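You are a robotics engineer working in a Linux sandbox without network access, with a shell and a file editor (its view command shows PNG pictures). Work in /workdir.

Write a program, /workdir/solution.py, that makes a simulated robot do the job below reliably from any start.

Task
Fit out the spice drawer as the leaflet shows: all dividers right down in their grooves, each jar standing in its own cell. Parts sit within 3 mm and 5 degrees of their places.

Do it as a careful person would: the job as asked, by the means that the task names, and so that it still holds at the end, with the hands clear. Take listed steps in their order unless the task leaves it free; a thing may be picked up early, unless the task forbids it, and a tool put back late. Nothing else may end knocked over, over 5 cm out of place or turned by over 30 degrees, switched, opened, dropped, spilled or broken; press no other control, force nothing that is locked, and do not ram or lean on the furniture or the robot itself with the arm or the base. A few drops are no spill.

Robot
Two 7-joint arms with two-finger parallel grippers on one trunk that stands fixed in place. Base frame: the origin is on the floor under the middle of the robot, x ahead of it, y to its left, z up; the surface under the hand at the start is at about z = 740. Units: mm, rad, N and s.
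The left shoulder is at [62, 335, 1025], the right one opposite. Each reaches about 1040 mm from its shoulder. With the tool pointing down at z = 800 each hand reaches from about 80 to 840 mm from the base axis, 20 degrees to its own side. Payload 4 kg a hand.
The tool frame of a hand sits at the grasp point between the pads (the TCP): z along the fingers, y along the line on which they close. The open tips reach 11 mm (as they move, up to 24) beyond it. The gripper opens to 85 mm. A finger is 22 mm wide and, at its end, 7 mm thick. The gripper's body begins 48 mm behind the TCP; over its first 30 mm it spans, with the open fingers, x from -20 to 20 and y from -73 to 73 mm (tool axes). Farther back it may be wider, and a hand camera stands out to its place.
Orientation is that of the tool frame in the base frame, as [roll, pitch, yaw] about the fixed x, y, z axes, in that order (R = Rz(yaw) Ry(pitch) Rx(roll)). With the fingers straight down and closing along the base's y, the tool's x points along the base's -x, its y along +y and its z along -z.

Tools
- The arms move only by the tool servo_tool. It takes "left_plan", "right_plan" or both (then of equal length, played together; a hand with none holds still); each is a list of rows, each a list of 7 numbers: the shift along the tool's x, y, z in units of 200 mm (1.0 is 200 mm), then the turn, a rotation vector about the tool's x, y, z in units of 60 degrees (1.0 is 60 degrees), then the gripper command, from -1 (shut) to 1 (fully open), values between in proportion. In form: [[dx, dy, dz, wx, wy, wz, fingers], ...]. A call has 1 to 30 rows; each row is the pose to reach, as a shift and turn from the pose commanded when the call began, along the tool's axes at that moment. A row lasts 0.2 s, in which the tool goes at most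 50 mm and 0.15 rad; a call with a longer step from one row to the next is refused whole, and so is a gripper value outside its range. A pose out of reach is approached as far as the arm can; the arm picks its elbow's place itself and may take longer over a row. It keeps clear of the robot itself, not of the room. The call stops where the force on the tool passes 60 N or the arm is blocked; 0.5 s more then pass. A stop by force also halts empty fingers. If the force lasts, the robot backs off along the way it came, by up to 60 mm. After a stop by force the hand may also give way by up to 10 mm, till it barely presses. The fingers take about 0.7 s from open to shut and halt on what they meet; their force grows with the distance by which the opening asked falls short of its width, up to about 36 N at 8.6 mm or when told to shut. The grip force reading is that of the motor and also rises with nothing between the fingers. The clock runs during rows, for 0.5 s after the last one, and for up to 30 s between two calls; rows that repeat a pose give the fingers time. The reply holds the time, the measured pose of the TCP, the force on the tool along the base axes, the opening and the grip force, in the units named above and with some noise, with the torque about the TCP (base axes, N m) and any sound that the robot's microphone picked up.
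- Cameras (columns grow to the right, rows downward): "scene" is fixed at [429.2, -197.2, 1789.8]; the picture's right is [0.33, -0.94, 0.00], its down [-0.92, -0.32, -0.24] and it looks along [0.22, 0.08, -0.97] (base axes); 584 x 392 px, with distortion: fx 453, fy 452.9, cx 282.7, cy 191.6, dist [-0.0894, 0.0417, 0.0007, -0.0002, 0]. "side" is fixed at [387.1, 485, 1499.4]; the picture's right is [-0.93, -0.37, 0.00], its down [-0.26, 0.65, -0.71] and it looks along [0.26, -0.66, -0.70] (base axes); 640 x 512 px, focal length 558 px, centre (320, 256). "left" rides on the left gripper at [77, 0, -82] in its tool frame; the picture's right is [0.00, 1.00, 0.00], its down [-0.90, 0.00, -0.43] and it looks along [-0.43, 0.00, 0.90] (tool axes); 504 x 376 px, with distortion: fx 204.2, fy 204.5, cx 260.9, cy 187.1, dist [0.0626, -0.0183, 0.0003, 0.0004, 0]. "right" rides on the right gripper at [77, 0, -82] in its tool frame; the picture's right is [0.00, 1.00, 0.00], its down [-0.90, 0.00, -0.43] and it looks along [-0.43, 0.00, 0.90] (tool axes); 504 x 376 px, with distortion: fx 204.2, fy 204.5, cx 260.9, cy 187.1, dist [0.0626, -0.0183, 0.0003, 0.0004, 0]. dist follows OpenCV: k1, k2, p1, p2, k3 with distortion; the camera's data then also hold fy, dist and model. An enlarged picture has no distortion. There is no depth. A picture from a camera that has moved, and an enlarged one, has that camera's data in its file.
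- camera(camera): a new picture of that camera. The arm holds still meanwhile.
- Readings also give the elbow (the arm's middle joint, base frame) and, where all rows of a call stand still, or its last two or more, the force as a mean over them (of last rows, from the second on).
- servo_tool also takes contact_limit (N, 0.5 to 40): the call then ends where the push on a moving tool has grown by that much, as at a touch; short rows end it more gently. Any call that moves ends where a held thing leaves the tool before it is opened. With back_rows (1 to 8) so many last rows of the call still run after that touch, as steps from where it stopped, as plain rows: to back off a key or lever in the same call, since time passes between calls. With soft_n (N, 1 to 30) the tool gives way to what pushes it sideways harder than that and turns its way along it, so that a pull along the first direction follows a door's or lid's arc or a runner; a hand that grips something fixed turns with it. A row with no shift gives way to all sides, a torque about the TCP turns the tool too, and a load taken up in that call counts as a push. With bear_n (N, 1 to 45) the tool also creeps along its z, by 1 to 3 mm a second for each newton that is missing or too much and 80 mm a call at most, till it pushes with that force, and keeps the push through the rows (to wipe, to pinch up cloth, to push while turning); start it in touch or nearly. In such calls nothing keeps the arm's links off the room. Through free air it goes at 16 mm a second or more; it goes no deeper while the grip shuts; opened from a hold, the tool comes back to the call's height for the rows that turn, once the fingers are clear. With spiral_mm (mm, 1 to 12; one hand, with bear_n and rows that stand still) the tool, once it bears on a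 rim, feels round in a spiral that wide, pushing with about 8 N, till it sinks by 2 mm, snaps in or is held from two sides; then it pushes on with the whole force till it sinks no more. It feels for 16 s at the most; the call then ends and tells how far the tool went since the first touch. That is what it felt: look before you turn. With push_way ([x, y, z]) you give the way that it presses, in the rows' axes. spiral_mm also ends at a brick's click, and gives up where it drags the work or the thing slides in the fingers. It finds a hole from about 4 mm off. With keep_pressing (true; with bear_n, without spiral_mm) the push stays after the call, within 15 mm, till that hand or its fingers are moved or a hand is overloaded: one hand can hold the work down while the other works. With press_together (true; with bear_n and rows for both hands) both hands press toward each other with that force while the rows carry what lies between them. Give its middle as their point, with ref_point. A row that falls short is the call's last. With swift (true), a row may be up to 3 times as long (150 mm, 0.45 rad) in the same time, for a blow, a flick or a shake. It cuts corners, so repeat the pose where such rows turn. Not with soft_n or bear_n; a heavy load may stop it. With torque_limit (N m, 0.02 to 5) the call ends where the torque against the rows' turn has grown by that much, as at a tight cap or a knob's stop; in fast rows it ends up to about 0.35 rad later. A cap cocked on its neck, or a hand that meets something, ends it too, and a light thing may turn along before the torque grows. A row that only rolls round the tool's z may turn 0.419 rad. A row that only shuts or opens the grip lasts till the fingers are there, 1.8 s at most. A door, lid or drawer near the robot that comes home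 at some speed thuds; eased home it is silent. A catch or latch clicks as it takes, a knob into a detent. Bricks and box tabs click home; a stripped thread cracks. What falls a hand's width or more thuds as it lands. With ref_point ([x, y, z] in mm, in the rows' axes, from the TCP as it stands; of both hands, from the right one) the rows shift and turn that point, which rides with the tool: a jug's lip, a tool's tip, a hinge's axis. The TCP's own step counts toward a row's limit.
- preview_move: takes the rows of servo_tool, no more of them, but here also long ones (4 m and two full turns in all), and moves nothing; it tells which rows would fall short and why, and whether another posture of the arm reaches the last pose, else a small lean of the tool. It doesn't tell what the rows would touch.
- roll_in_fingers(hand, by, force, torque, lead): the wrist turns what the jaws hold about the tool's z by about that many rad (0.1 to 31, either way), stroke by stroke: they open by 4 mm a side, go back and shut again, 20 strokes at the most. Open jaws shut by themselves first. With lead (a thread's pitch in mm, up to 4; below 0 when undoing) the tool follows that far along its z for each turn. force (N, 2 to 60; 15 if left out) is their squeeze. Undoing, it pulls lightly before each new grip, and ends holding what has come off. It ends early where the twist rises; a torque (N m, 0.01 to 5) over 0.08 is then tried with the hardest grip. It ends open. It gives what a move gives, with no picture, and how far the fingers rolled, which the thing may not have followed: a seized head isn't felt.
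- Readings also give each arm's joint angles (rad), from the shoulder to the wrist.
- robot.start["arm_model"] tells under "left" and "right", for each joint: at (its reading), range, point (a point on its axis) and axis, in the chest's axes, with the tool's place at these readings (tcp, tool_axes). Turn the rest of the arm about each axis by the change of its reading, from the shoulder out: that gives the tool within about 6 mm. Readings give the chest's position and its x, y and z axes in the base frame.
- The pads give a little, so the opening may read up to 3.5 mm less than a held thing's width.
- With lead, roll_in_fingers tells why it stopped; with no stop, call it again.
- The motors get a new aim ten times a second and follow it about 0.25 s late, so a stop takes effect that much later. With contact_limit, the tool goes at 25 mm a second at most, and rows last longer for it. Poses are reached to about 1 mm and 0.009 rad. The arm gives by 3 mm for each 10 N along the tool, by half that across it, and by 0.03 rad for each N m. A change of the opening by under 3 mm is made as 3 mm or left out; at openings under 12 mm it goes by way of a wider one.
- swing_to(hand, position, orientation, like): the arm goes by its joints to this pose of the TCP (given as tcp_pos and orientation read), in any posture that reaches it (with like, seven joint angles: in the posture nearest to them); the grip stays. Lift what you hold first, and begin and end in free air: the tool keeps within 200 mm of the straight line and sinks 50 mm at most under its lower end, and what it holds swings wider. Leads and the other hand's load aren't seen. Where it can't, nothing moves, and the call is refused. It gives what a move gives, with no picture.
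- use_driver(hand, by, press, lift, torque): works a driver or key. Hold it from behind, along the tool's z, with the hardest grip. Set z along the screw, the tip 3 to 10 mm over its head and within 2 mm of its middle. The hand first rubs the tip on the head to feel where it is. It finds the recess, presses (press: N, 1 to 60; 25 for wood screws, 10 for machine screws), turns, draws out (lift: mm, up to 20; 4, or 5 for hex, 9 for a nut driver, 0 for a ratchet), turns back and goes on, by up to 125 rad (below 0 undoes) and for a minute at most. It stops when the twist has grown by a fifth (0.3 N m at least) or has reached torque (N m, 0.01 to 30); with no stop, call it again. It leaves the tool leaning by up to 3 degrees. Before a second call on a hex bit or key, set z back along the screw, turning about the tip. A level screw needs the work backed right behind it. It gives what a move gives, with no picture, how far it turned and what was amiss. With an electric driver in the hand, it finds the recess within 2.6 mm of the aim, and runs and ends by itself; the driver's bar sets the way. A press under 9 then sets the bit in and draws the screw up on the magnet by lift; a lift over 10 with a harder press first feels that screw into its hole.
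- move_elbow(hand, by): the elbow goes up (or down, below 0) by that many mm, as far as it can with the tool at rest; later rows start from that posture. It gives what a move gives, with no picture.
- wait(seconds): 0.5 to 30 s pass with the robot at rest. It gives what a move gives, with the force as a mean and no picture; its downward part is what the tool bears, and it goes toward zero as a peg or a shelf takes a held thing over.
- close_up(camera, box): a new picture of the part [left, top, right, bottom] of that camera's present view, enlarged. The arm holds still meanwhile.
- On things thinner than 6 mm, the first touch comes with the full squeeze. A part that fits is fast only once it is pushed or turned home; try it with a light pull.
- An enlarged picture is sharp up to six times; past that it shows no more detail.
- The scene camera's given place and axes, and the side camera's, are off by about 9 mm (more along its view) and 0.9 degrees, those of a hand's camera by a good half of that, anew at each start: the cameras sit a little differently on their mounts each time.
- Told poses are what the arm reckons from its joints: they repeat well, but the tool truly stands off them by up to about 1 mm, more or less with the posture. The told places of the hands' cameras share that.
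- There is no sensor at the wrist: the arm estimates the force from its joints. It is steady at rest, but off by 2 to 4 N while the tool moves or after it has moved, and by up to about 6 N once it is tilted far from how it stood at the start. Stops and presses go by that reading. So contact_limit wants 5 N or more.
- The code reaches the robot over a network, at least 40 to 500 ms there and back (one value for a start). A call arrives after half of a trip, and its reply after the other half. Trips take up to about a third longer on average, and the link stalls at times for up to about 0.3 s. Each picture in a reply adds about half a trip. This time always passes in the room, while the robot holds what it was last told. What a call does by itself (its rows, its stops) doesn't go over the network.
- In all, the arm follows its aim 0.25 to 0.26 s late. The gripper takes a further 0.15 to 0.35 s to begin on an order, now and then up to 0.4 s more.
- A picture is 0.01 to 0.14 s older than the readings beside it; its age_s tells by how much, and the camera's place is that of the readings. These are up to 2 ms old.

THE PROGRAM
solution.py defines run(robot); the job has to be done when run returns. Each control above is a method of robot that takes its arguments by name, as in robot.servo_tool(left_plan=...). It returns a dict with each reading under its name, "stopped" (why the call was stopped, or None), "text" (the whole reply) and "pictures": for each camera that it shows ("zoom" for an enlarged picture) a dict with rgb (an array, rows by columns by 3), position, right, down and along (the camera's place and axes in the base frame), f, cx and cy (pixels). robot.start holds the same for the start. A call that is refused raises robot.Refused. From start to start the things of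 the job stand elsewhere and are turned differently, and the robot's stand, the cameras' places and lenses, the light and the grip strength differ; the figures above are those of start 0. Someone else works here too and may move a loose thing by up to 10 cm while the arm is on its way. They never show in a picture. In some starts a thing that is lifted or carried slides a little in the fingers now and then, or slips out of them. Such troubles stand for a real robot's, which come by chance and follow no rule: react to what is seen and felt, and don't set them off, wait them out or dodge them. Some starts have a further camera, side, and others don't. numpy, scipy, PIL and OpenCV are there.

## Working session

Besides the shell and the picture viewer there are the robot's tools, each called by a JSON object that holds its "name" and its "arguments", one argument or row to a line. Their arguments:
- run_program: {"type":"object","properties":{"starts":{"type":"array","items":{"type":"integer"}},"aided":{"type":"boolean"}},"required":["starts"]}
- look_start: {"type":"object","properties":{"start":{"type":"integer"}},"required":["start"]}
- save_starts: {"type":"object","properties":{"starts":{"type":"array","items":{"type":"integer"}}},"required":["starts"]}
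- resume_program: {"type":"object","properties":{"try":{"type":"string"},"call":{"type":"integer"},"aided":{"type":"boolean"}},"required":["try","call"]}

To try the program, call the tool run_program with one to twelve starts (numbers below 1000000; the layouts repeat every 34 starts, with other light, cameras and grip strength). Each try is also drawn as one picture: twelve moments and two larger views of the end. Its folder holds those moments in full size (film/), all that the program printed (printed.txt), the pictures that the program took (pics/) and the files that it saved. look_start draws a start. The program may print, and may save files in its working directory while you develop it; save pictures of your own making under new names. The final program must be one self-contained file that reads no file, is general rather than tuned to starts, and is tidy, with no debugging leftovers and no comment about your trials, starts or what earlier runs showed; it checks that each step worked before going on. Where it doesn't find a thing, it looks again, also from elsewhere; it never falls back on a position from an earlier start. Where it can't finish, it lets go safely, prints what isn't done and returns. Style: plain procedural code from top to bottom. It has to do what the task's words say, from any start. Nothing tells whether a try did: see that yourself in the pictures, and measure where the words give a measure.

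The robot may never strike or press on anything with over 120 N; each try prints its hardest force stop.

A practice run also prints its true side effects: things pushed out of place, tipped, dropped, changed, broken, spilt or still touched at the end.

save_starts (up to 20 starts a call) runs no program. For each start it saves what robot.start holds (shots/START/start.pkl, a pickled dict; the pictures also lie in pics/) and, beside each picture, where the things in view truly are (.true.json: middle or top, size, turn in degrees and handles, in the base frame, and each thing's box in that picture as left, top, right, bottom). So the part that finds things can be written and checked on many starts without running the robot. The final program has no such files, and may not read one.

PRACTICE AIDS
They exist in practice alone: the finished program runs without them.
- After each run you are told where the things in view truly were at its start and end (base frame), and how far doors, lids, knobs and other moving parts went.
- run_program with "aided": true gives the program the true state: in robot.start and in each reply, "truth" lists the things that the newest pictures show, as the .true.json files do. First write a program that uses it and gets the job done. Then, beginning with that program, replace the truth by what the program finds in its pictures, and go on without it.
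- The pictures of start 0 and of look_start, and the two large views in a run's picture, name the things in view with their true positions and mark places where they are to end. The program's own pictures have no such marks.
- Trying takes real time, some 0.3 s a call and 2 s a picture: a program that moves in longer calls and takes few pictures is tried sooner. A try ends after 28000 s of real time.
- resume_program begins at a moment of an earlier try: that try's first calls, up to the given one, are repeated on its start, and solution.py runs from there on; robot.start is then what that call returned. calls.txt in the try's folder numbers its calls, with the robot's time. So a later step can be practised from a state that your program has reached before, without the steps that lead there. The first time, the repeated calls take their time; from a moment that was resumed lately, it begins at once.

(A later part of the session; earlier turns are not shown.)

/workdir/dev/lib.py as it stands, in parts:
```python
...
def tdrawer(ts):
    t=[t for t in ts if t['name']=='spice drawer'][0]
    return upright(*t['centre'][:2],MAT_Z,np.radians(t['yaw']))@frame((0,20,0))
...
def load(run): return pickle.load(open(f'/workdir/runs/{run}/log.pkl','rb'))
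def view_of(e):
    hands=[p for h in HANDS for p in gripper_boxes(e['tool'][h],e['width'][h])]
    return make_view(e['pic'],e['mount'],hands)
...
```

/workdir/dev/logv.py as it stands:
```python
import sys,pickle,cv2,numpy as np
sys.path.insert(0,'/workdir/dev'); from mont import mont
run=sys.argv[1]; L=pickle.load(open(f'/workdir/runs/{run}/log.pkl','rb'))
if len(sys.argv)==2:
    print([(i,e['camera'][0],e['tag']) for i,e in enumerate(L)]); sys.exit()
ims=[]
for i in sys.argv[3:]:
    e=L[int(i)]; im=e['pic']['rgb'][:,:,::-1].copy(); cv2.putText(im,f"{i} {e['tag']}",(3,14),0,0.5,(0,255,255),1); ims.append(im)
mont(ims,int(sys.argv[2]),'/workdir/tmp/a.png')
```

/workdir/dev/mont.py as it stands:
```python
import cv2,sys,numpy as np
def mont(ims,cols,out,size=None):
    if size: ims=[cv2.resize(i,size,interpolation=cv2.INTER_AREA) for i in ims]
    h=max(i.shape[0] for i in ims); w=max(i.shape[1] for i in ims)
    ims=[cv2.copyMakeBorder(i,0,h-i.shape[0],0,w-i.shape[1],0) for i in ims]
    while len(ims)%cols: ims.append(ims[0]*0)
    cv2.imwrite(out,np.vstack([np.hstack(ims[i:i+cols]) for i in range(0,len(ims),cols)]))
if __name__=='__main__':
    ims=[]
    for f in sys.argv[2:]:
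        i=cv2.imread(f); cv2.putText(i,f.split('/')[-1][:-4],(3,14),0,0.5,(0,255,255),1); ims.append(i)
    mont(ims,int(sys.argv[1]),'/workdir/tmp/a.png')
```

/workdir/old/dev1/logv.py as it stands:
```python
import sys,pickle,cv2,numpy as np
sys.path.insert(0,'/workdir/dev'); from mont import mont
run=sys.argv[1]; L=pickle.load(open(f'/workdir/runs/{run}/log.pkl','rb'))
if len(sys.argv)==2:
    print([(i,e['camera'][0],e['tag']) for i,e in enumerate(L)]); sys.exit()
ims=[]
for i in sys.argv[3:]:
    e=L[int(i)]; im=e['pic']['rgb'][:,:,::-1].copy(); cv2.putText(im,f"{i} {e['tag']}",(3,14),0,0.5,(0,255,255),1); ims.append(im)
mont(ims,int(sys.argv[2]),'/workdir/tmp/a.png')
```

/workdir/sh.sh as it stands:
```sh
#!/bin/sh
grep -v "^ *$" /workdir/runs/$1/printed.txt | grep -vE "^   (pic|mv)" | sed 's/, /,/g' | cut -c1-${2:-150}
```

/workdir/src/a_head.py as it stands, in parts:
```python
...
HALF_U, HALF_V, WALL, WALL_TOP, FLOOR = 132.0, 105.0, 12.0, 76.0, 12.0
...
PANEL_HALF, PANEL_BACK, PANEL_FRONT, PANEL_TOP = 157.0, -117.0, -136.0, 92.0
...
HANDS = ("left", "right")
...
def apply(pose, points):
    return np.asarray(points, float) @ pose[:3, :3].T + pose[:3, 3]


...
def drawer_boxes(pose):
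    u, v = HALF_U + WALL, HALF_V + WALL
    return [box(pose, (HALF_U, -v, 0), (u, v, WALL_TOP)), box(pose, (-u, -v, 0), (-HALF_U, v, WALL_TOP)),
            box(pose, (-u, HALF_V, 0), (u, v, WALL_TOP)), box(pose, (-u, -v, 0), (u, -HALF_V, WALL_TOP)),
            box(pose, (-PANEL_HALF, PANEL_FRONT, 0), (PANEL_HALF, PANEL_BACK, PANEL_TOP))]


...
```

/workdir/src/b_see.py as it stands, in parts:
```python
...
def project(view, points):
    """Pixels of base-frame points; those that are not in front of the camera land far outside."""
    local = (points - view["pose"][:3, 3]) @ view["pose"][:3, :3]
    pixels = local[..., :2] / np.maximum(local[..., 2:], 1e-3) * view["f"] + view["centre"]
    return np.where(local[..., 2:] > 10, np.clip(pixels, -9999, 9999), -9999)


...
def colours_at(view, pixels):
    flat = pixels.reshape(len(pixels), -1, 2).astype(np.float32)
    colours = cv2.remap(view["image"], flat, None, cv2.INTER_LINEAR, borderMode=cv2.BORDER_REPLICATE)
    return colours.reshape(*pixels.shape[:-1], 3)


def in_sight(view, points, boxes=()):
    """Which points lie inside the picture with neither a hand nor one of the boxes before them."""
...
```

{"name": "run_program", "arguments": {
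  "starts": [3,6,12,21,22,23,24,25,26,27,28,29],
  "aided": true
}}

```text
start 3: the program ran to its end; ended at 95 s after 44 calls; force stops 0; side effects: none; picture: runs/013_start3/film.png
truly, at the start (base frame, mm): spice drawer middle [692.0, 30.0, 800.0], turned 174.0 degrees; long divider middle [743.0, 234.0, 782.0], turned -2.0 degrees; long divider middle [744.0, 277.0, 782.0], turned -2.0 degrees; long divider middle [746.0, 320.0, 782.0], turned -2.0 degrees; short divider middle [729.0, -165.0, 782.0], turned -2.0 degrees; short divider middle [727.0, -208.0, 782.0], turned -2.0 degrees; short divider middle [726.0, -251.0, 782.0], turned -2.0 degrees; short divider middle [724.0, -294.0, 782.0], turned -2.0 degrees; chili jar middle [862.0, 382.0, 799.0], turned -112.0 degrees; mustard jar middle [786.0, 385.0, 799.0], turned -100.0 degrees; parsley jar middle [710.0, 388.0, 799.0], turned -88.0 degrees; pepper jar middle [634.0, 390.0, 799.0], turned -76.0 degrees
truly, at the end (base frame, mm): spice drawer middle [692.0, 30.0, 800.0], turned 174.0 degrees; long divider middle [743.0, 234.0, 782.0], turned -2.0 degrees; long divider middle [744.0, 277.0, 782.0], turned -2.0 degrees; long divider middle [746.0, 320.0, 782.0], turned -2.0 degrees; short divider middle [729.0, -165.0, 782.0], turned -2.0 degrees; short divider middle [727.0, -208.0, 782.0], turned -2.0 degrees; short divider middle [726.0, -251.0, 782.0], turned -2.0 degrees; short divider middle [724.0, -294.0, 782.0], turned -2.0 degrees; chili jar middle [862.0, 382.0, 799.0], turned -112.0 degrees; mustard jar middle [786.0, 385.0, 799.0], turned -100.0 degrees; parsley jar middle [710.0, 388.0, 799.0], turned -88.0 degrees; pepper jar middle [634.0, 390.0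, 799.0], turned -76.0 degrees; spice drawer kit board middle [736.0, 35.0, 754.0], turned -92.0 degrees

start 6: the program ran to its end; ended at 103 s after 44 calls; force stops 0; side effects: none; picture: runs/013_start6/film.png
truly, at the start (base frame, mm): spice drawer middle [695.0, -18.0, 800.0], turned -88.0 degrees; long divider middle [684.0, 182.0, 782.0], turned 2.0 degrees; long divider middle [682.0, 225.0, 782.0], turned 2.0 degrees; long divider middle [681.0, 268.0, 782.0], turned 2.0 degrees; short divider middle [697.0, -218.0, 782.0], turned 2.0 degrees; short divider middle [698.0, -261.0, 782.0], turned 2.0 degrees; short divider middle [700.0, -304.0, 782.0], turned 2.0 degrees; short divider middle [701.0, -347.0, 782.0], turned 2.0 degrees; chili jar middle [793.0, 337.0, 799.0], turned -108.0 degrees; mustard jar middle [713.0, 352.0, 799.0], turned 15.0 degrees; parsley jar middle [641.0, 332.0, 799.0], turned -84.0 degrees; pepper jar middle [565.0, 330.0, 799.0], turned -72.0 degrees; spice drawer kit board middle [690.0, -18.0, 754.0], turned -88.0 degrees
truly, at the end (base frame, mm): spice drawer middle [695.0, -18.0, 800.0], turned -88.0 degrees; long divider middle [684.0, 182.0, 782.0], turned 2.0 degrees; long divider middle [682.0, 225.0, 782.0], turned 2.0 degrees; long divider middle [681.0, 268.0, 782.0], turned 2.0 degrees; short divider middle [697.0, -218.0, 782.0], turned 2.0 degrees; short divider middle [698.0, -261.0, 782.0], turned 2.0 degrees; short divider middle [700.0, -304.0, 782.0], turned 2.0 degrees; short divider middle [701.0, -347.0, 782.0], turned 2.0 degrees; chili jar middle [793.0, 337.0, 799.0], turned -108.0 degrees; mustard jar middle [713.0, 352.0, 799.0], turned 15.0 degrees; parsley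 jar middle [641.0, 332.0, 799.0], turned -84.0 degrees; pepper jar middle [565.0, 330.0, 799.0], turned -72.0 degrees; spice drawer kit board middle [690.0, -18.0, 754.0], turned -88.0 degrees; spice drawer leaflet middle [1013.0, 5.0, 873.0], turned -87.0 degrees

start 12: the program ran to its end; ended at 100 s after 44 calls; force stops 0; side effects: none; picture: runs/013_start12/film.png
truly, at the start (base frame, mm): spice drawer middle [752.0, -77.0, 800.0], turned -86.0 degrees; long divider middle [732.0, 122.0, 782.0], turned 4.0 degrees; long divider middle [729.0, 165.0, 782.0], turned 4.0 degrees; long divider middle [726.0, 208.0, 782.0], turned 4.0 degrees; short divider middle [762.0, -276.0, 782.0], turned 4.0 degrees; short divider middle [765.0, -319.0, 782.0], turned 4.0 degrees; short divider middle [768.0, -362.0, 782.0], turned 4.0 degrees; short divider middle [771.0, -405.0, 782.0], turned 4.0 degrees; chili jar middle [835.0, 282.0, 799.0], turned -106.0 degrees; mustard jar middle [761.0, 262.0, 799.0], turned 166.0 degrees; parsley jar middle [671.0, 283.0, 799.0], turned 97.0 degrees; pepper jar middle [608.0, 266.0, 799.0], turned -70.0 degrees; spice drawer kit board middle [747.0, -77.0, 754.0], turned -86.0 degrees
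truly, at the end (base frame, mm): spice drawer middle [752.0, -77.0, 800.0], turned -86.0 degrees; long divider middle [732.0, 122.0, 782.0], turned 4.0 degrees; long divider middle [729.0, 165.0, 782.0], turned 4.0 degrees; long divider middle [726.0, 208.0, 782.0], turned 4.0 degrees; short divider middle [762.0, -276.0, 782.0], turned 4.0 degrees; short divider middle [765.0, -319.0, 782.0], turned 4.0 degrees; short divider middle [768.0, -362.0, 782.0], turned 4.0 degrees; short divider middle [771.0, -405.0, 782.0], turned 4.0 degrees; chili jar middle [835.0, 282.0, 799.0], turned -106.0 degrees; mustard jar middle [761.0, 262.0, 799.0], turned 166.0 degrees; parsley jar middle [671.0, 283.0, 799.0], turned 97.0 degrees; pepper jar middle [608.0, 266.0, 799.0], turned -70.0 degrees; spice drawer kit board middle [747.0, -77.0, 754.0], turned -86.0 degrees; spice drawer leaflet middle [1064.0, -54.0, 873.0], turned -90.0 degrees

start 21: the program ran to its end; ended at 116 s after 44 calls; force stops 0; side effects: none; picture: runs/013_start21/film.png
truly, at the start (base frame, mm): spice drawer middle [611.0, -17.0, 800.0], turned 85.0 degrees; long divider middle [629.0, 183.0, 782.0], turned 1.0 degrees; long divider middle [628.0, 226.0, 782.0], turned 1.0 degrees; long divider middle [627.0, 269.0, 782.0], turned 1.0 degrees; short divider middle [636.0, -217.0, 782.0], turned 1.0 degrees; short divider middle [637.0, -260.0, 782.0], turned 1.0 degrees; short divider middle [637.0, -303.0, 782.0], turned 1.0 degrees; short divider middle [638.0, -346.0, 782.0], turned 1.0 degrees; chili jar middle [734.0, 315.0, 799.0], turned 8.0 degrees; mustard jar middle [663.0, 352.0, 799.0], turned 14.0 degrees; parsley jar middle [588.0, 334.0, 799.0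], turned -85.0 degrees; pepper jar middle [512.0, 333.0, 799.0], turned -73.0 degrees; spice drawer kit board middle [632.0, -17.0, 754.0], turned -89.0 degrees
truly, at the end (base frame, mm): spice drawer middle [611.0, -17.0, 800.0], turned 85.0 degrees; long divider middle [629.0, 183.0, 782.0], turned 1.0 degrees; long divider middle [628.0, 226.0, 782.0], turned 1.0 degrees; long divider middle [627.0, 269.0, 782.0], turned 1.0 degrees; short divider middle [636.0, -217.0, 782.0], turned 1.0 degrees; short divider middle [637.0, -260.0, 782.0], turned 1.0 degrees; short divider middle [637.0, -303.0, 782.0], turned 1.0 degrees; short divider middle [638.0, -346.0, 782.0], turned 1.0 degrees; chili jar middle [734.0, 315.0, 799.0], turned 8.0 degrees; mustard jar middle [663.0, 352.0, 799.0], turned 14.0 degrees; parsley jar middle [588.0, 334.0, 799.0], turned -85.0 degrees; pepper jar middle [512.0, 333.0, 799.0], turned -73.0 degrees; spice drawer kit board middle [632.0, -17.0, 754.0], turned -89.0 degrees

start 22: the program ran to its end; ended at 97 s after 44 calls; force stops 0; side effects: none; picture: runs/013_start22/film.png
truly, at the start (base frame, mm): spice drawer middle [599.0, -112.0, 800.0], turned -91.0 degrees; long divider middle [600.0, 72.0, 782.0], turned 0.0 degrees; long divider middle [599.0, 115.0, 782.0], turned 0.0 degrees; long divider middle [599.0, 158.0, 782.0], turned 0.0 degrees; short divider middle [602.0, -328.0, 782.0], turned 0.0 degrees; short divider middle [602.0, -371.0, 782.0], turned 0.0 degrees; short divider middle [603.0, -414.0, 782.0], turned 0.0 degrees; short divider middle [603.0, -457.0, 782.0], turned 0.0 degrees; chili jar middle [713.0, 225.0, 799.0], turned -110.0 degrees; mustard jar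 middle [637.0, 224.0, 799.0], turned -98.0 degrees; parsley jar middle [561.0, 224.0, 799.0], turned -86.0 degrees; pepper jar middle [467.0, 237.0, 799.0], turned 8.0 degrees; spice drawer kit board middle [601.0, -128.0, 754.0], turned -90.0 degrees
truly, at the end (base frame, mm): spice drawer middle [599.0, -112.0, 800.0], turned -91.0 degrees; long divider middle [600.0, 72.0, 782.0], turned 0.0 degrees; long divider middle [599.0, 115.0, 782.0], turned 0.0 degrees; long divider middle [599.0, 158.0, 782.0], turned 0.0 degrees; short divider middle [602.0, -328.0, 782.0], turned 0.0 degrees; short divider middle [602.0, -371.0, 782.0], turned 0.0 degrees; short divider middle [603.0, -414.0, 782.0], turned 0.0 degrees; short divider middle [603.0, -457.0, 782.0], turned 0.0 degrees; chili jar middle [713.0, 225.0, 799.0], turned -110.0 degrees; mustard jar middle [637.0, 224.0, 799.0], turned -98.0 degrees; parsley jar middle [561.0, 224.0, 799.0], turned -86.0 degrees; pepper jar middle [467.0, 237.0, 799.0], turned 8.0 degrees; spice drawer kit board middle [601.0, -128.0, 754.0], turned -90.0 degrees; spice drawer leaflet middle [908.0, -185.0, 873.0], turned -93.0 degrees

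start 23: the program ran to its end; ended at 105 s after 44 calls; force stops 0; side effects: none; picture: runs/013_start23/film.png
truly, at the start (base frame, mm): spice drawer middle [620.0, -104.0, 800.0], turned -167.0 degrees; long divider middle [635.0, 107.0, 782.0], turned 3.0 degrees; long divider middle [634.0, 150.0, 782.0], turned 3.0 degrees; long divider middle [632.0, 193.0, 782.0], turned 3.0 degrees; short divider middle [653.0, -292.0, 782.0], turned 3.0 degrees; short divider middle [655.0, -335.0, 782.0], turned 3.0 degrees; short divider middle [657.0, -378.0, 782.0], turned 3.0 degrees; short divider middle [659.0, -421.0, 782.0], turned 3.0 degrees; chili jar middle [743.0, 264.0, 799.0], turned -107.0 degrees; mustard jar middle [667.0, 261.0, 799.0], turned -95.0 degrees; parsley jar middle [591.0, 257.0, 799.0], turned -83.0 degrees; pepper jar middle [515.0, 254.0, 799.0], turned -71.0 degrees; spice drawer kit board middle [644.0, -93.0, 754.0], turned -87.0 degrees
truly, at the end (base frame, mm): spice drawer middle [620.0, -104.0, 800.0], turned -167.0 degrees; long divider middle [635.0, 107.0, 782.0], turned 3.0 degrees; long divider middle [634.0, 150.0, 782.0], turned 3.0 degrees; long divider middle [632.0, 193.0, 782.0], turned 3.0 degrees; short divider middle [653.0, -292.0, 782.0], turned 3.0 degrees; short divider middle [655.0, -335.0, 782.0], turned 3.0 degrees; short divider middle [657.0, -378.0, 782.0], turned 3.0 degrees; short divider middle [659.0, -421.0, 782.0], turned 3.0 degrees; chili jar middle [743.0, 264.0, 799.0], turned -107.0 degrees; mustard jar middle [667.0, 261.0, 799.0], turned -95.0 degrees; parsley jar middle [591.0, 257.0, 799.0], turned -83.0 degrees; pepper jar middle [515.0, 254.0, 799.0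], turned -71.0 degrees; spice drawer kit board middle [644.0, -93.0, 754.0], turned -87.0 degrees

start 24: the program ran to its end; ended at 94 s after 44 calls; force stops 0; side effects: none; picture: runs/013_start24/film.png
truly, at the start (base frame, mm): spice drawer middle [648.0, -88.0, 800.0], turned -89.0 degrees; long divider middle [639.0, 112.0, 782.0], turned 1.0 degrees; long divider middle [638.0, 155.0, 782.0], turned 1.0 degrees; long divider middle [638.0, 198.0, 782.0], turned 1.0 degrees; short divider middle [646.0, -288.0, 782.0], turned 1.0 degrees; short divider middle [647.0, -331.0, 782.0], turned 1.0 degrees; short divider middle [648.0, -374.0, 782.0], turned 1.0 degrees; short divider middle [648.0, -417.0, 782.0], turned 1.0 degrees; chili jar middle [751.0, 266.0, 799.0], turned -109.0 degrees; mustard jar middle [675.0, 265.0, 799.0], turned -97.0 degrees; parsley jar middle [585.0, 257.0, 799.0], turned -152.0 degrees; pepper jar middle [505.0, 264.0, 799.0], turned -54.0 degrees; spice drawer kit board middle [643.0, -88.0, 754.0], turned -89.0 degrees
truly, at the end (base frame, mm): spice drawer middle [648.0, -88.0, 800.0], turned -89.0 degrees; long divider middle [639.0, 112.0, 782.0], turned 1.0 degrees; long divider middle [638.0, 155.0, 782.0], turned 1.0 degrees; long divider middle [638.0, 198.0, 782.0], turned 1.0 degrees; short divider middle [646.0, -288.0, 782.0], turned 1.0 degrees; short divider middle [647.0, -331.0, 782.0], turned 1.0 degrees; short divider middle [648.0, -374.0, 782.0], turned 1.0 degrees; short divider middle [648.0, -417.0, 782.0], turned 1.0 degrees; chili jar middle [751.0, 266.0, 799.0], turned -109.0 degrees; mustard jar middle [675.0, 265.0, 799.0], turned -97.0 degrees; parsley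 jar middle [585.0, 257.0, 799.0], turned -152.0 degrees; pepper jar middle [505.0, 264.0, 799.0], turned -54.0 degrees; spice drawer kit board middle [643.0, -88.0, 754.0], turned -89.0 degrees; spice drawer leaflet middle [965.0, -164.0, 873.0], turned -92.0 degrees

start 25: the program ran to its end; ended at 102 s after 44 calls; force stops 0; side effects: none; picture: runs/013_start25/film.png
truly, at the start (base frame, mm): spice drawer middle [543.0, -99.0, 800.0], turned 172.0 degrees; long divider middle [576.0, 104.0, 782.0], turned 1.0 degrees; long divider middle [576.0, 147.0, 782.0], turned 1.0 degrees; long divider middle [576.0, 190.0, 782.0], turned 1.0 degrees; short divider middle [580.0, -296.0, 782.0], turned 1.0 degrees; short divider middle [580.0, -339.0, 782.0], turned 1.0 degrees; short divider middle [581.0, -382.0, 782.0], turned 1.0 degrees; short divider middle [581.0, -425.0, 782.0], turned 1.0 degrees; chili jar middle [689.0, 257.0, 799.0], turned -109.0 degrees; mustard jar middle [613.0, 257.0, 799.0], turned -97.0 degrees; parsley jar middle [537.0, 256.0, 799.0], turned -85.0 degrees; pepper jar middle [461.0, 255.0, 799.0], turned -73.0 degrees; spice drawer kit board middle [578.0, -96.0, 754.0], turned -89.0 degrees
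truly, at the end (base frame, mm): spice drawer middle [543.0, -99.0, 800.0], turned 172.0 degrees; long divider middle [576.0, 104.0, 782.0], turned 1.0 degrees; long divider middle [576.0, 147.0, 782.0], turned 1.0 degrees; long divider middle [576.0, 190.0, 782.0], turned 1.0 degrees; short divider middle [580.0, -296.0, 782.0], turned 1.0 degrees; short divider middle [580.0, -339.0, 782.0], turned 1.0 degrees; short divider middle [581.0, -382.0, 782.0], turned 1.0 degrees; short divider middle [581.0, -425.0, 782.0], turned 1.0 degrees; chili jar middle [689.0, 257.0, 799.0], turned -109.0 degrees; mustard jar middle [613.0, 257.0, 799.0], turned -97.0 degrees; parsley jar middle [537.0, 256.0, 799.0], turned -85.0 degrees; pepper jar middle [461.0, 255.0, 799.0], turned -73.0 degrees; spice drawer kit board middle [578.0, -96.0, 754.0], turned -89.0 degrees

start 26: the program ran to its end; ended at 119 s after 44 calls; force stops 0; side effects: none; picture: runs/013_start26/film.png
truly, at the start (base frame, mm): spice drawer middle [735.0, -48.0, 800.0], turned -91.0 degrees; long divider middle [732.0, 152.0, 782.0], turned -1.0 degrees; long divider middle [732.0, 195.0, 782.0], turned -1.0 degrees; long divider middle [733.0, 238.0, 782.0], turned -1.0 degrees; short divider middle [728.0, -248.0, 782.0], turned -1.0 degrees; short divider middle [728.0, -291.0, 782.0], turned -1.0 degrees; short divider middle [727.0, -334.0, 782.0], turned -1.0 degrees; short divider middle [727.0, -377.0, 782.0], turned -1.0 degrees; chili jar middle [842.0, 283.0, 799.0], turned -175.0 degrees; mustard jar middle [769.0, 316.0, 799.0], turned 63.0 degrees; parsley jar middle [695.0, 304.0, 799.0], turned -87.0 degrees; pepper jar middle [634.0, 303.0, 799.0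], turned -1.0 degrees
truly, at the end (base frame, mm): spice drawer middle [735.0, -48.0, 800.0], turned -91.0 degrees; long divider middle [732.0, 152.0, 782.0], turned -1.0 degrees; long divider middle [732.0, 195.0, 782.0], turned -1.0 degrees; long divider middle [733.0, 238.0, 782.0], turned -1.0 degrees; short divider middle [728.0, -248.0, 782.0], turned -1.0 degrees; short divider middle [728.0, -291.0, 782.0], turned -1.0 degrees; short divider middle [727.0, -334.0, 782.0], turned -1.0 degrees; short divider middle [727.0, -377.0, 782.0], turned -1.0 degrees; chili jar middle [842.0, 283.0, 799.0], turned -175.0 degrees; mustard jar middle [769.0, 316.0, 799.0], turned 63.0 degrees; parsley jar middle [695.0, 304.0, 799.0], turned -87.0 degrees; pepper jar middle [634.0, 303.0, 799.0], turned -1.0 degrees; spice drawer kit board middle [730.0, -48.0, 754.0], turned -91.0 degrees

start 27: the program ran to its end; ended at 95 s after 44 calls; force stops 0; side effects: none; picture: runs/013_start27/film.png
truly, at the start (base frame, mm): spice drawer middle [664.0, 41.0, 800.0], turned -91.0 degrees; long divider middle [664.0, 241.0, 782.0], turned -1.0 degrees; long divider middle [665.0, 284.0, 782.0], turned -1.0 degrees; long divider middle [666.0, 327.0, 782.0], turned -1.0 degrees; short divider middle [654.0, -159.0, 782.0], turned -1.0 degrees; short divider middle [653.0, -202.0, 782.0], turned -1.0 degrees; short divider middle [652.0, -245.0, 782.0], turned -1.0 degrees; short divider middle [651.0, -288.0, 782.0], turned -1.0 degrees; chili jar middle [768.0, 382.0, 799.0], turned -171.0 degrees; mustard jar middle [706.0, 392.0, 799.0], turned -99.0 degrees; parsley jar middle [630.0, 394.0, 799.0], turned -87.0 degrees; pepper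 jar middle [554.0, 396.0, 799.0], turned -75.0 degrees; spice drawer kit board middle [659.0, 41.0, 754.0], turned -91.0 degrees
truly, at the end (base frame, mm): spice drawer middle [664.0, 41.0, 800.0], turned -91.0 degrees; long divider middle [664.0, 241.0, 782.0], turned -1.0 degrees; long divider middle [665.0, 284.0, 782.0], turned -1.0 degrees; long divider middle [666.0, 327.0, 782.0], turned -1.0 degrees; short divider middle [654.0, -159.0, 782.0], turned -1.0 degrees; short divider middle [653.0, -202.0, 782.0], turned -1.0 degrees; short divider middle [652.0, -245.0, 782.0], turned -1.0 degrees; short divider middle [651.0, -288.0, 782.0], turned -1.0 degrees; chili jar middle [768.0, 382.0, 799.0], turned -171.0 degrees; mustard jar middle [706.0, 392.0, 799.0], turned -99.0 degrees; parsley jar middle [630.0, 394.0, 799.0], turned -87.0 degrees; pepper jar middle [554.0, 396.0, 799.0], turned -75.0 degrees; spice drawer kit board middle [659.0, 41.0, 754.0], turned -91.0 degrees; spice drawer leaflet middle [948.0, 39.0, 873.0], turned -90.0 degrees

start 28: the program ran to its end; ended at 84 s after 24 calls; force stops 0; side effects: none; picture: runs/013_start28/film.png
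truly, at the start (base frame, mm): spice drawer middle [626.0, -23.0, 800.0], turned 88.0 degrees; long divider middle [691.0, 169.0, 782.0], turned -2.0 degrees; long divider middle [693.0, 212.0, 782.0], turned -2.0 degrees; long divider middle [695.0, 255.0, 782.0], turned -2.0 degrees; short divider middle [675.0, -230.0, 782.0], turned -2.0 degrees; short divider middle [673.0, -273.0, 782.0], turned -2.0 degrees; short divider middle [671.0, -316.0, 782.0], turned -2.0 degrees; short divider middle [669.0, -359.0, 782.0], turned -2.0 degrees; chili jar middle [812.0, 316.0, 799.0], turned -112.0 degrees; mustard jar middle [736.0, 320.0, 799.0], turned -100.0 degrees; parsley jar middle [660.0, 323.0, 799.0], turned -88.0 degrees; pepper jar middle [564.0, 329.0, 799.0], turned 123.0 degrees; spice drawer kit board middle [683.0, -31.0, 754.0], turned -92.0 degrees
truly, at the end (base frame, mm): spice drawer middle [626.0, -23.0, 800.0], turned 88.0 degrees; long divider middle [691.0, 169.0, 782.0], turned -2.0 degrees; long divider middle [693.0, 212.0, 782.0], turned -2.0 degrees; long divider middle [695.0, 255.0, 782.0], turned -2.0 degrees; short divider middle [675.0, -230.0, 782.0], turned -2.0 degrees; short divider middle [673.0, -273.0, 782.0], turned -2.0 degrees; short divider middle [671.0, -316.0, 782.0], turned -2.0 degrees; short divider middle [669.0, -359.0, 782.0], turned -2.0 degrees; chili jar middle [812.0, 316.0, 799.0], turned -112.0 degrees; mustard jar middle [736.0, 320.0, 799.0], turned -100.0 degrees; parsley jar middle [660.0, 323.0, 799.0], turned -88.0 degrees; pepper jar middle [564.0, 329.0, 799.0], turned 123.0 degrees; spice drawer kit board middle [683.0, -31.0, 754.0], turned -92.0 degrees; spice drawer leaflet middle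 [1002.0, -83.0, 873.0], turned -91.0 degrees

start 29: the program ran to its end; ended at 108 s after 44 calls; force stops 0; side effects: none; picture: runs/013_start29/film.png
truly, at the start (base frame, mm): spice drawer middle [707.0, -56.0, 800.0], turned -87.0 degrees; long divider middle [693.0, 144.0, 782.0], turned 3.0 degrees; long divider middle [691.0, 187.0, 782.0], turned 3.0 degrees; long divider middle [689.0, 230.0, 782.0], turned 3.0 degrees; short divider middle [712.0, -256.0, 782.0], turned 3.0 degrees; short divider middle [714.0, -299.0, 782.0], turned 3.0 degrees; short divider middle [716.0, -341.0, 782.0], turned 3.0 degrees; short divider middle [718.0, -384.0, 782.0], turned 3.0 degrees; chili jar middle [800.0, 301.0, 799.0], turned -107.0 degrees; mustard jar middle [724.0, 298.0, 799.0], turned -95.0 degrees; parsley jar middle [648.0, 294.0, 799.0], turned -83.0 degrees; pepper jar middle [572.0, 290.0, 799.0], turned -71.0 degrees; spice drawer kit board middle [702.0, -56.0, 754.0], turned -87.0 degrees
truly, at the end (base frame, mm): spice drawer middle [707.0, -56.0, 800.0], turned -87.0 degrees; long divider middle [693.0, 144.0, 782.0], turned 3.0 degrees; long divider middle [691.0, 187.0, 782.0], turned 3.0 degrees; long divider middle [689.0, 230.0, 782.0], turned 3.0 degrees; short divider middle [712.0, -256.0, 782.0], turned 3.0 degrees; short divider middle [714.0, -299.0, 782.0], turned 3.0 degrees; short divider middle [716.0, -341.0, 782.0], turned 3.0 degrees; short divider middle [718.0, -384.0, 782.0], turned 3.0 degrees; chili jar middle [800.0, 301.0, 799.0], turned -107.0 degrees; mustard jar middle [724.0, 298.0, 799.0], turned -95.0 degrees; parsley jar middle [648.0, 294.0, 799.0], turned -83.0 degrees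; pepper jar middle [572.0, 290.0, 799.0], turned -71.0 degrees; spice drawer kit board middle [702.0, -56.0, 754.0], turned -87.0 degrees; spice drawer leaflet middle [1009.0, -35.0, 873.0], turned -90.0 degrees
```

```bash
cd /workdir && grep -h -E "TROUBLE|mount" runs/013*/printed.txt | cut -c1-130; ./sh.sh 013_start28; for s in 3 12 6; do head -4 runs/013_start$s/printed.txt | cut -c1-200; done; python3 dev/logv.py 013_start23 3 11 13 15 17 19 21 12 14 16 18 20 22
```

```text
mount left [-3.88, -3.39, -3.42, -0.67, -0.06, 0.72] [772.38, -75.55, 752.23, -0.0, 0.03, -85.97] 0.35
mount right [-4.63, 2.21, -5.39, 0.57, -0.15, 0.43] [772.03, -73.63, 752.76, 0.06, 0.09, -85.72] 0.4
mount left [2.76, 4.75, -2.52, -0.03, -0.09, -0.2] [592.45, -15.47, 751.43, -0.15, -0.14, 84.85] 0.53
mount right [-2.13, 1.61, 1.16, -0.01, 0.0, 0.34] [590.89, -13.73, 753.23, 0.11, -0.05, 85.15] 0.31
mount left [3.56, 0.42, 8.68, -0.15, -0.08, 0.5] [619.01, -112.45, 752.25, -0.09, -0.09, -91.11] 0.34
mount right [4.76, -3.92, -5.64, -0.01, -0.24, -0.08] [618.87, -111.76, 753.33, -0.05, -0.04, -91.02] 0.29
mount left [-3.22, 5.17, -6.95, 0.24, 0.3, -0.22] [624.73, -124.05, 752.09, -0.11, -0.01, -167.27] 0.39
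mount right [-4.27, -7.19, 3.64, 0.21, -0.16, -0.13] [625.56, -123.32, 753.19, -0.03, -0.01, -167.06] 0.3
mount left [0.61, -1.27, -3.09, -0.18, 0.41, -0.44] [668.42, -87.2, 752.07, 0.03, -0.0, -89.09] 0.38
mount right [1.37, -0.23, 5.97, -0.19, 0.1, -0.14] [667.84, -87.47, 754.02, -0.03, -0.05, -88.81] 0.4
mount left [0.01, 8.51, -0.94, 0.24, 0.15, 0.09] [540.63, -117.85, 751.89, -0.07, -0.05, 171.99] 0.24
mount right [5.54, 0.66, 4.91, -0.1, -0.12, -0.17] [541.06, -119.36, 753.5, -0.07, 0.23, 172.3] 0.36
mount left [0.5, 0.7, -9.44, 0.16, -0.36, 0.19] [755.54, -48.1, 751.76, 0.03, 0.02, -90.53] 0.36
mount right [-1.59, 6.91, 0.35, -0.11, 0.01, 0.05] [754.28, -48.4, 753.3, -0.01, 0.02, -90.41] 0.32
mount left [-0.9, 5.07, -2.24, 0.49, -0.12, -0.24] [684.47, 40.77, 752.48, 0.06, -0.05, -91.8] 0.29
mount right [-3.17, -0.13, 2.56, -0.03, -0.38, -0.17] [684.41, 41.69, 754.58, 0.16, -0.02, -91.5] 0.29
mount left [-1.68, -3.8, -4.27, 0.02, -0.55, 0.73] [605.79, -22.46, 751.93, 0.06, 0.02, 88.2] 0.31
mount right [-3.62, -3.95, 12.0, -1.2, 0.56, 0.86] [608.94, -22.38, 752.05, -0.38, 0.09, 87.3] 1.15
TROUBLE 83.3 calib the views of the right camera do not agree
mount left [3.31, 4.14, -8.26, -0.99, 0.42, 0.07] [727.62, -53.65, 752.15, 0.03, 0.06, -87.13] 0.37
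mount right [2.0, -3.04, 3.82, -0.06, 0.66, 0.2] [726.76, -55.77, 754.22, -0.14, -0.0, -87.38] 0.51
mount left [2.4, -1.57, 4.63, 0.18, -0.07, -0.12] [690.05, 10.91, 752.07, 0.18, -0.08, 174.25] 0.37
mount right [-1.93, -0.39, 1.36, -0.47, 0.1, -0.36] [690.51, 10.08, 753.08, 0.03, -0.03, 173.97] 0.27
mount left [-4.13, -2.71, -8.21, 0.18, 0.07, 0.81] [715.62, -17.66, 752.25, 0.02, 0.02, -88.45] 0.42
mount right [-0.51, 4.24, -1.15, -0.42, 0.11, -0.27] [716.0, -16.41, 753.95, 0.07, 0.02, -88.03] 0.31
  drawer 0.93 vs last  vs true [12.6,-9.4,6.6,-0.1,-0.0,0.0]
  drawer 0.86 vs last [-17.4,13.1,-8.5,-0.0,0.5,0.9] vs true [-4.9,3.8,-6.0,-0.0,0.5,0.9]
  drawer 0.97 vs last [-1.5,-6.2,-2.2,-0.1,0.0,0.2] vs true [-5.7,-2.4,-4.7,-0.1,0.0,1.1]
  drawer 0.96 vs last [2.8,8.2,-1.7,0.1,0.1,-0.0] vs true [-3.0,5.9,-4.2,0.1,0.1,1.1]
  drawer 0.93 vs last [8.0,-2.5,-3.2,0.4,-0.1,-0.1] vs true [5.2,3.5,-5.7,0.4,-0.1,1.0]
  drawer 0.94 vs last [-5.3,2.1,-4.8,0.6,0.4,-0.3] vs true [-0.3,5.0,-7.3,0.6,0.4,0.8]
mount left [-1.68,-3.8,-4.27,0.02,-0.55,0.73] [605.79,-22.46,751.93,0.06,0.02,88.2] 0.31
  drawer 0.74 vs last [-29.9,-265.0,5.9,1.0,-1.9,-179.6] vs true [-29.2,-264.9,3.8,1.0,-1.9,-179.4]
  drawer 0.9 vs last [-26.7,-260.4,3.8,-1.0,-2.4,179.6] vs true [-5.9,-2.6,6.3,-1.5,0.6,0.1]
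  drawer 0.46 vs last [-3.7,0.9,-2.3,0.4,-0.5,-0.8] vs true [-8.8,0.3,0.2,0.4,-0.5,-0.7]
  drawer 0.98 vs last [9.0,-2.1,7.9,-0.0,-0.6,-0.1] vs true [3.9,-2.7,10.4,-0.0,-0.6,0.1]
  drawer 0.93 vs last [-5.2,0.2,8.2,-0.3,-0.5,-0.1] vs true [-2.0,-2.5,10.7,-0.3,-0.5,0.0]
mount right [-3.62,-3.95,12.0,-1.2,0.56,0.86] [608.94,-22.38,752.05,-0.38,0.09,87.3] 1.15
TROUBLE 83.3 calib the views of the right camera do not agree
   mv l 8.1 [399.8, 619.8, 1050.0] hlc [17, 6, 0] err [-0.2, -0.2, 0.0] [2, 2, 0] F [-1.3, -1.0, 0.2] w 85.2 q [-0.8, 0.3, -0.1, 1.5, -0.0, 1.2, 0.4]   
   mv r 14.8 [399.3, -620.0, 1049.6] hlc [-17, 6, 0] err [-0.7, 0.0, -0.4] [-2, 3, 4] F [-0.8, -0.1, 0.4] w 85.2 q [-0.8, 0.3, -0.1, 1.5, -0.0, 1.2, 0.4]   
   pic 0 scene find
  drawer 0.98 vs last  vs true [-25.5, -12.6, -3.4, -0.2, 0.6, 0.4]
   mv l 8.8 [399.6, 620.3, 1050.2] hlc [17, 6, 0] err [-0.4, 0.3, 0.2] [-6, -1, 0] F [0.1, 0.3, 0.2] w 85.2 q [-0.8, 0.3, -0.1, 1.5, -0.0, 1.3, 0.4]   
   mv r 15.6 [399.7, -620.3, 1049.8] hlc [-17, 6, 0] err [-0.3, -0.3, -0.2] [2, -1, 0] F [1.3, 0.9, -0.4] w 85.2 q [-0.8, 0.3, -0.1, 1.5, -0.0, 1.2, 0.4]   
   pic 0 scene find
  drawer 0.93 vs last  vs true [-6.5, -6.0, -26.1, -0.4, -0.3, 0.2]
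   mv l 7.4 [399.8, 619.5, 1049.4] hlc [17, 6, 0] err [-0.2, -0.5, -0.6] [-2, -2, 2] F [0.5, -1.9, 1.6] w 85.2 q [-0.8, 0.3, -0.1, 1.5, -0.0, 1.2, 0.4]   
   mv r 14.3 [399.8, -620.6, 1049.8] hlc [-18, 6, 0] err [-0.2, -0.6, -0.2] [1, 1, 6] F [1.2, 1.3, 1.1] w 85.2 q [-0.8, 0.3, -0.1, 1.5, -0.0, 1.2, 0.4]   
   pic 0 scene find
  drawer 0.86 vs last  vs true [-17.0, 0.5, -5.6, 0.1, 0.7, -0.7]
```

View /workdir/tmp/a.png

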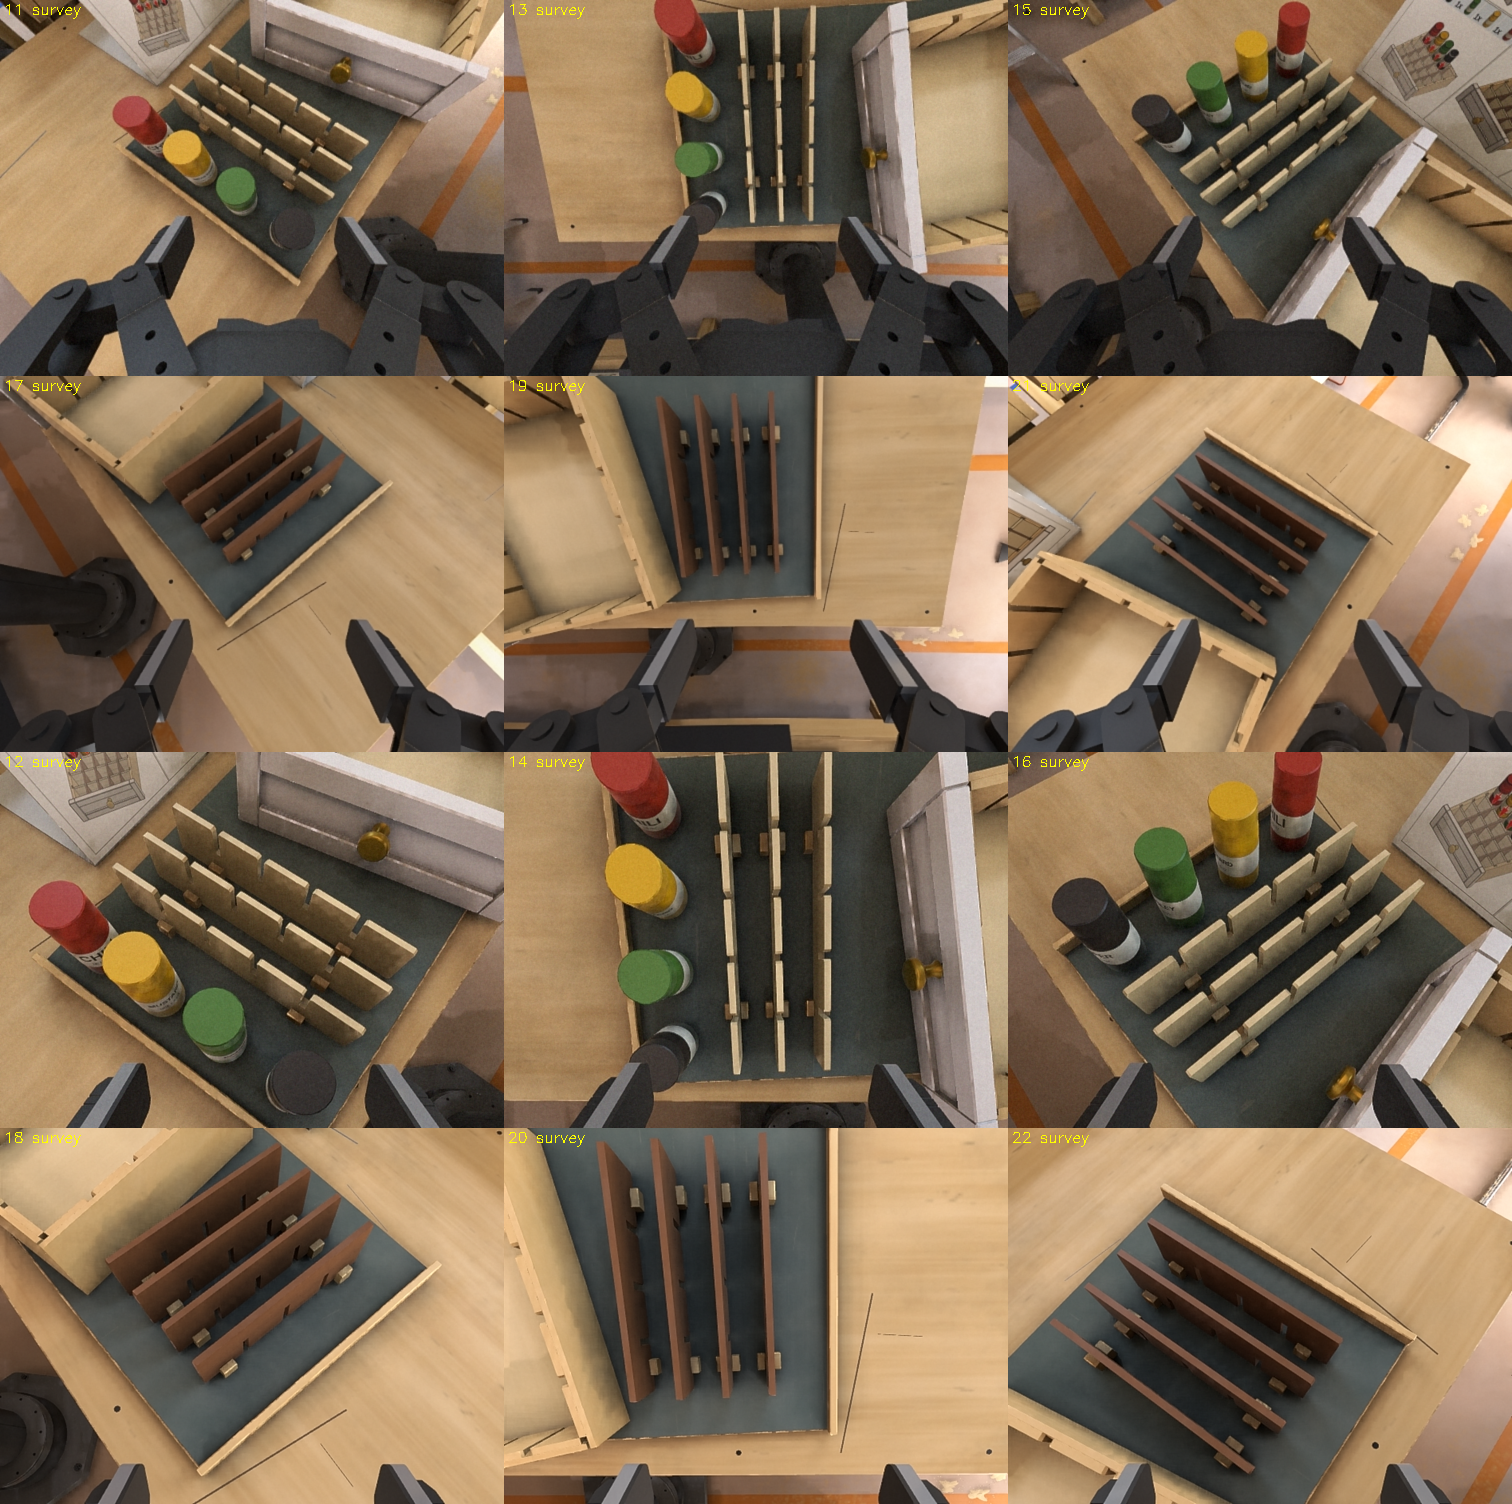

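```bash
cd /workdir/dev && cat > t_wb.py <<'E'
from lib import *
def f(c): c=np.array(c)+2; return np.array([np.log(c[0]/c[1]),np.log(c[2]/c[1]),np.log(c.max())])
def colour_of(view, points, boxes=()):
    points = points[in_sight(view, points, boxes)]
    return np.median(colours_at(view, project(view, points)[None])[0], 0) if len(points) > 2 else None
for run in sorted(glob.glob('/workdir/runs/013*')):
    L=load(run.split('/')[-1])
    for cam in HANDS:
        out=[]
        for e in L:
            if e['tag']!='calib' or e['camera']!=cam: continue
            v=view_of(e); td=tdrawer(e['truth'])
            c=colour_of(v,apply(td,[(x,PANEL_BACK-9,PANEL_TOP) for x in range(-108,109,18)]),drawer_boxes(td))
            d=colour_of(v,apply(td,[(x,y,FLOOR) for x in range(-50,51,25) for y in range(-50,51,25)]),drawer_boxes(td))
            if c is not None: out.append(np.r_[f(c),f(d)])
        o=np.array(out); print(run[-7:],cam[0],np.median(o,0),' floor range',np.ptp(o[:,3:],axis=0))
E
python3 t_wb.py; cd ..; python3 dev/logv.py 013_start28 3 1 2 3 6 7 8
```

```text
start12 l [ 0.03 -0.03  5.39  0.13 -0.31  5.26]  floor range [0.02 0.01 0.14]
start12 r [ 0.07 -0.08  5.29  0.17 -0.34  5.25]  floor range [0.02 0.01 0.12]
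start21 l [ 0.04 -0.03  5.53  0.16 -0.29  5.38]  floor range [0.01 0.01 0.11]
start21 r [ 0.06 -0.01  5.19  0.17 -0.28  5.12]  floor range [0.02 0.02 0.13]
start22 l [ 0.06 -0.02  5.47  0.16 -0.27  5.36]  floor range [0.02 0.02 0.1 ]
start22 r [ 0.05 -0.04  5.52  0.15 -0.29  5.43]  floor range [0.01 0.02 0.12]
start23 l [ 0.05 -0.01  5.06  0.13 -0.23  5.27]  floor range [0.03 0.01 0.15]
start23 r [ 0.09 -0.04  5.42  0.16 -0.25  5.42]  floor range [0.   0.01 0.08]
start24 l [ 0.05 -0.03  5.45  0.14 -0.27  5.34]  floor range [0.02 0.01 0.12]
start24 r [ 0.1  -0.07  5.53  0.19 -0.31  5.5 ]  floor range [0.01 0.02 0.2 ]
start25 l [ 0.03 -0.03  5.55  0.15 -0.25  5.48]  floor range [0.01 0.01 0.14]
start25 r [ 0.08 -0.04  5.43  0.17 -0.28  5.44]  floor range [0.01 0.01 0.16]
start26 l [ 0.04  0.02  5.27  0.14 -0.26  5.2 ]  floor range [0.   0.02 0.22]
start26 r [ 0.    0.04  5.33  0.09 -0.25  5.2 ]  floor range [0.01 0.01 0.11]
start27 l [ 0.09 -0.04  5.46  0.18 -0.29  5.4 ]  floor range [0.02 0.01 0.17]
start27 r [ 0.05 -0.04  5.36  0.14 -0.29  5.36]  floor range [0.01 0.01 0.16]
start28 l [ 0.06 -0.01  5.37  0.18 -0.3   5.18]  floor range [0.01 0.01 0.11]
start28 r [ 0.11 -0.04  5.13  0.17 -0.28  5.27]  floor range [0.01 0.01 0.14]
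start29 l [ 0.06 -0.16  5.35  0.13 -0.28  5.49]  floor range [0.08 0.05 0.07]
start29 r [ 0.03 -0.03  5.45  0.12 -0.28  5.44]  floor range [0.02 0.02 0.12]
_start3 l [ 0.09 -0.04  5.43  0.18 -0.31  5.29]  floor range [0.01 0.01 0.15]
_start3 r [ 0.1  -0.08  5.37  0.19 -0.33  5.23]  floor range [0.01 0.   0.08]
_start6 l [ 0.06 -0.05  5.42  0.17 -0.3   5.37]  floor range [0.01 0.02 0.12]
_start6 r [ 0.06 -0.05  5.45  0.16 -0.29  5.4 ]  floor range [0.01 0.02 0.13]
```

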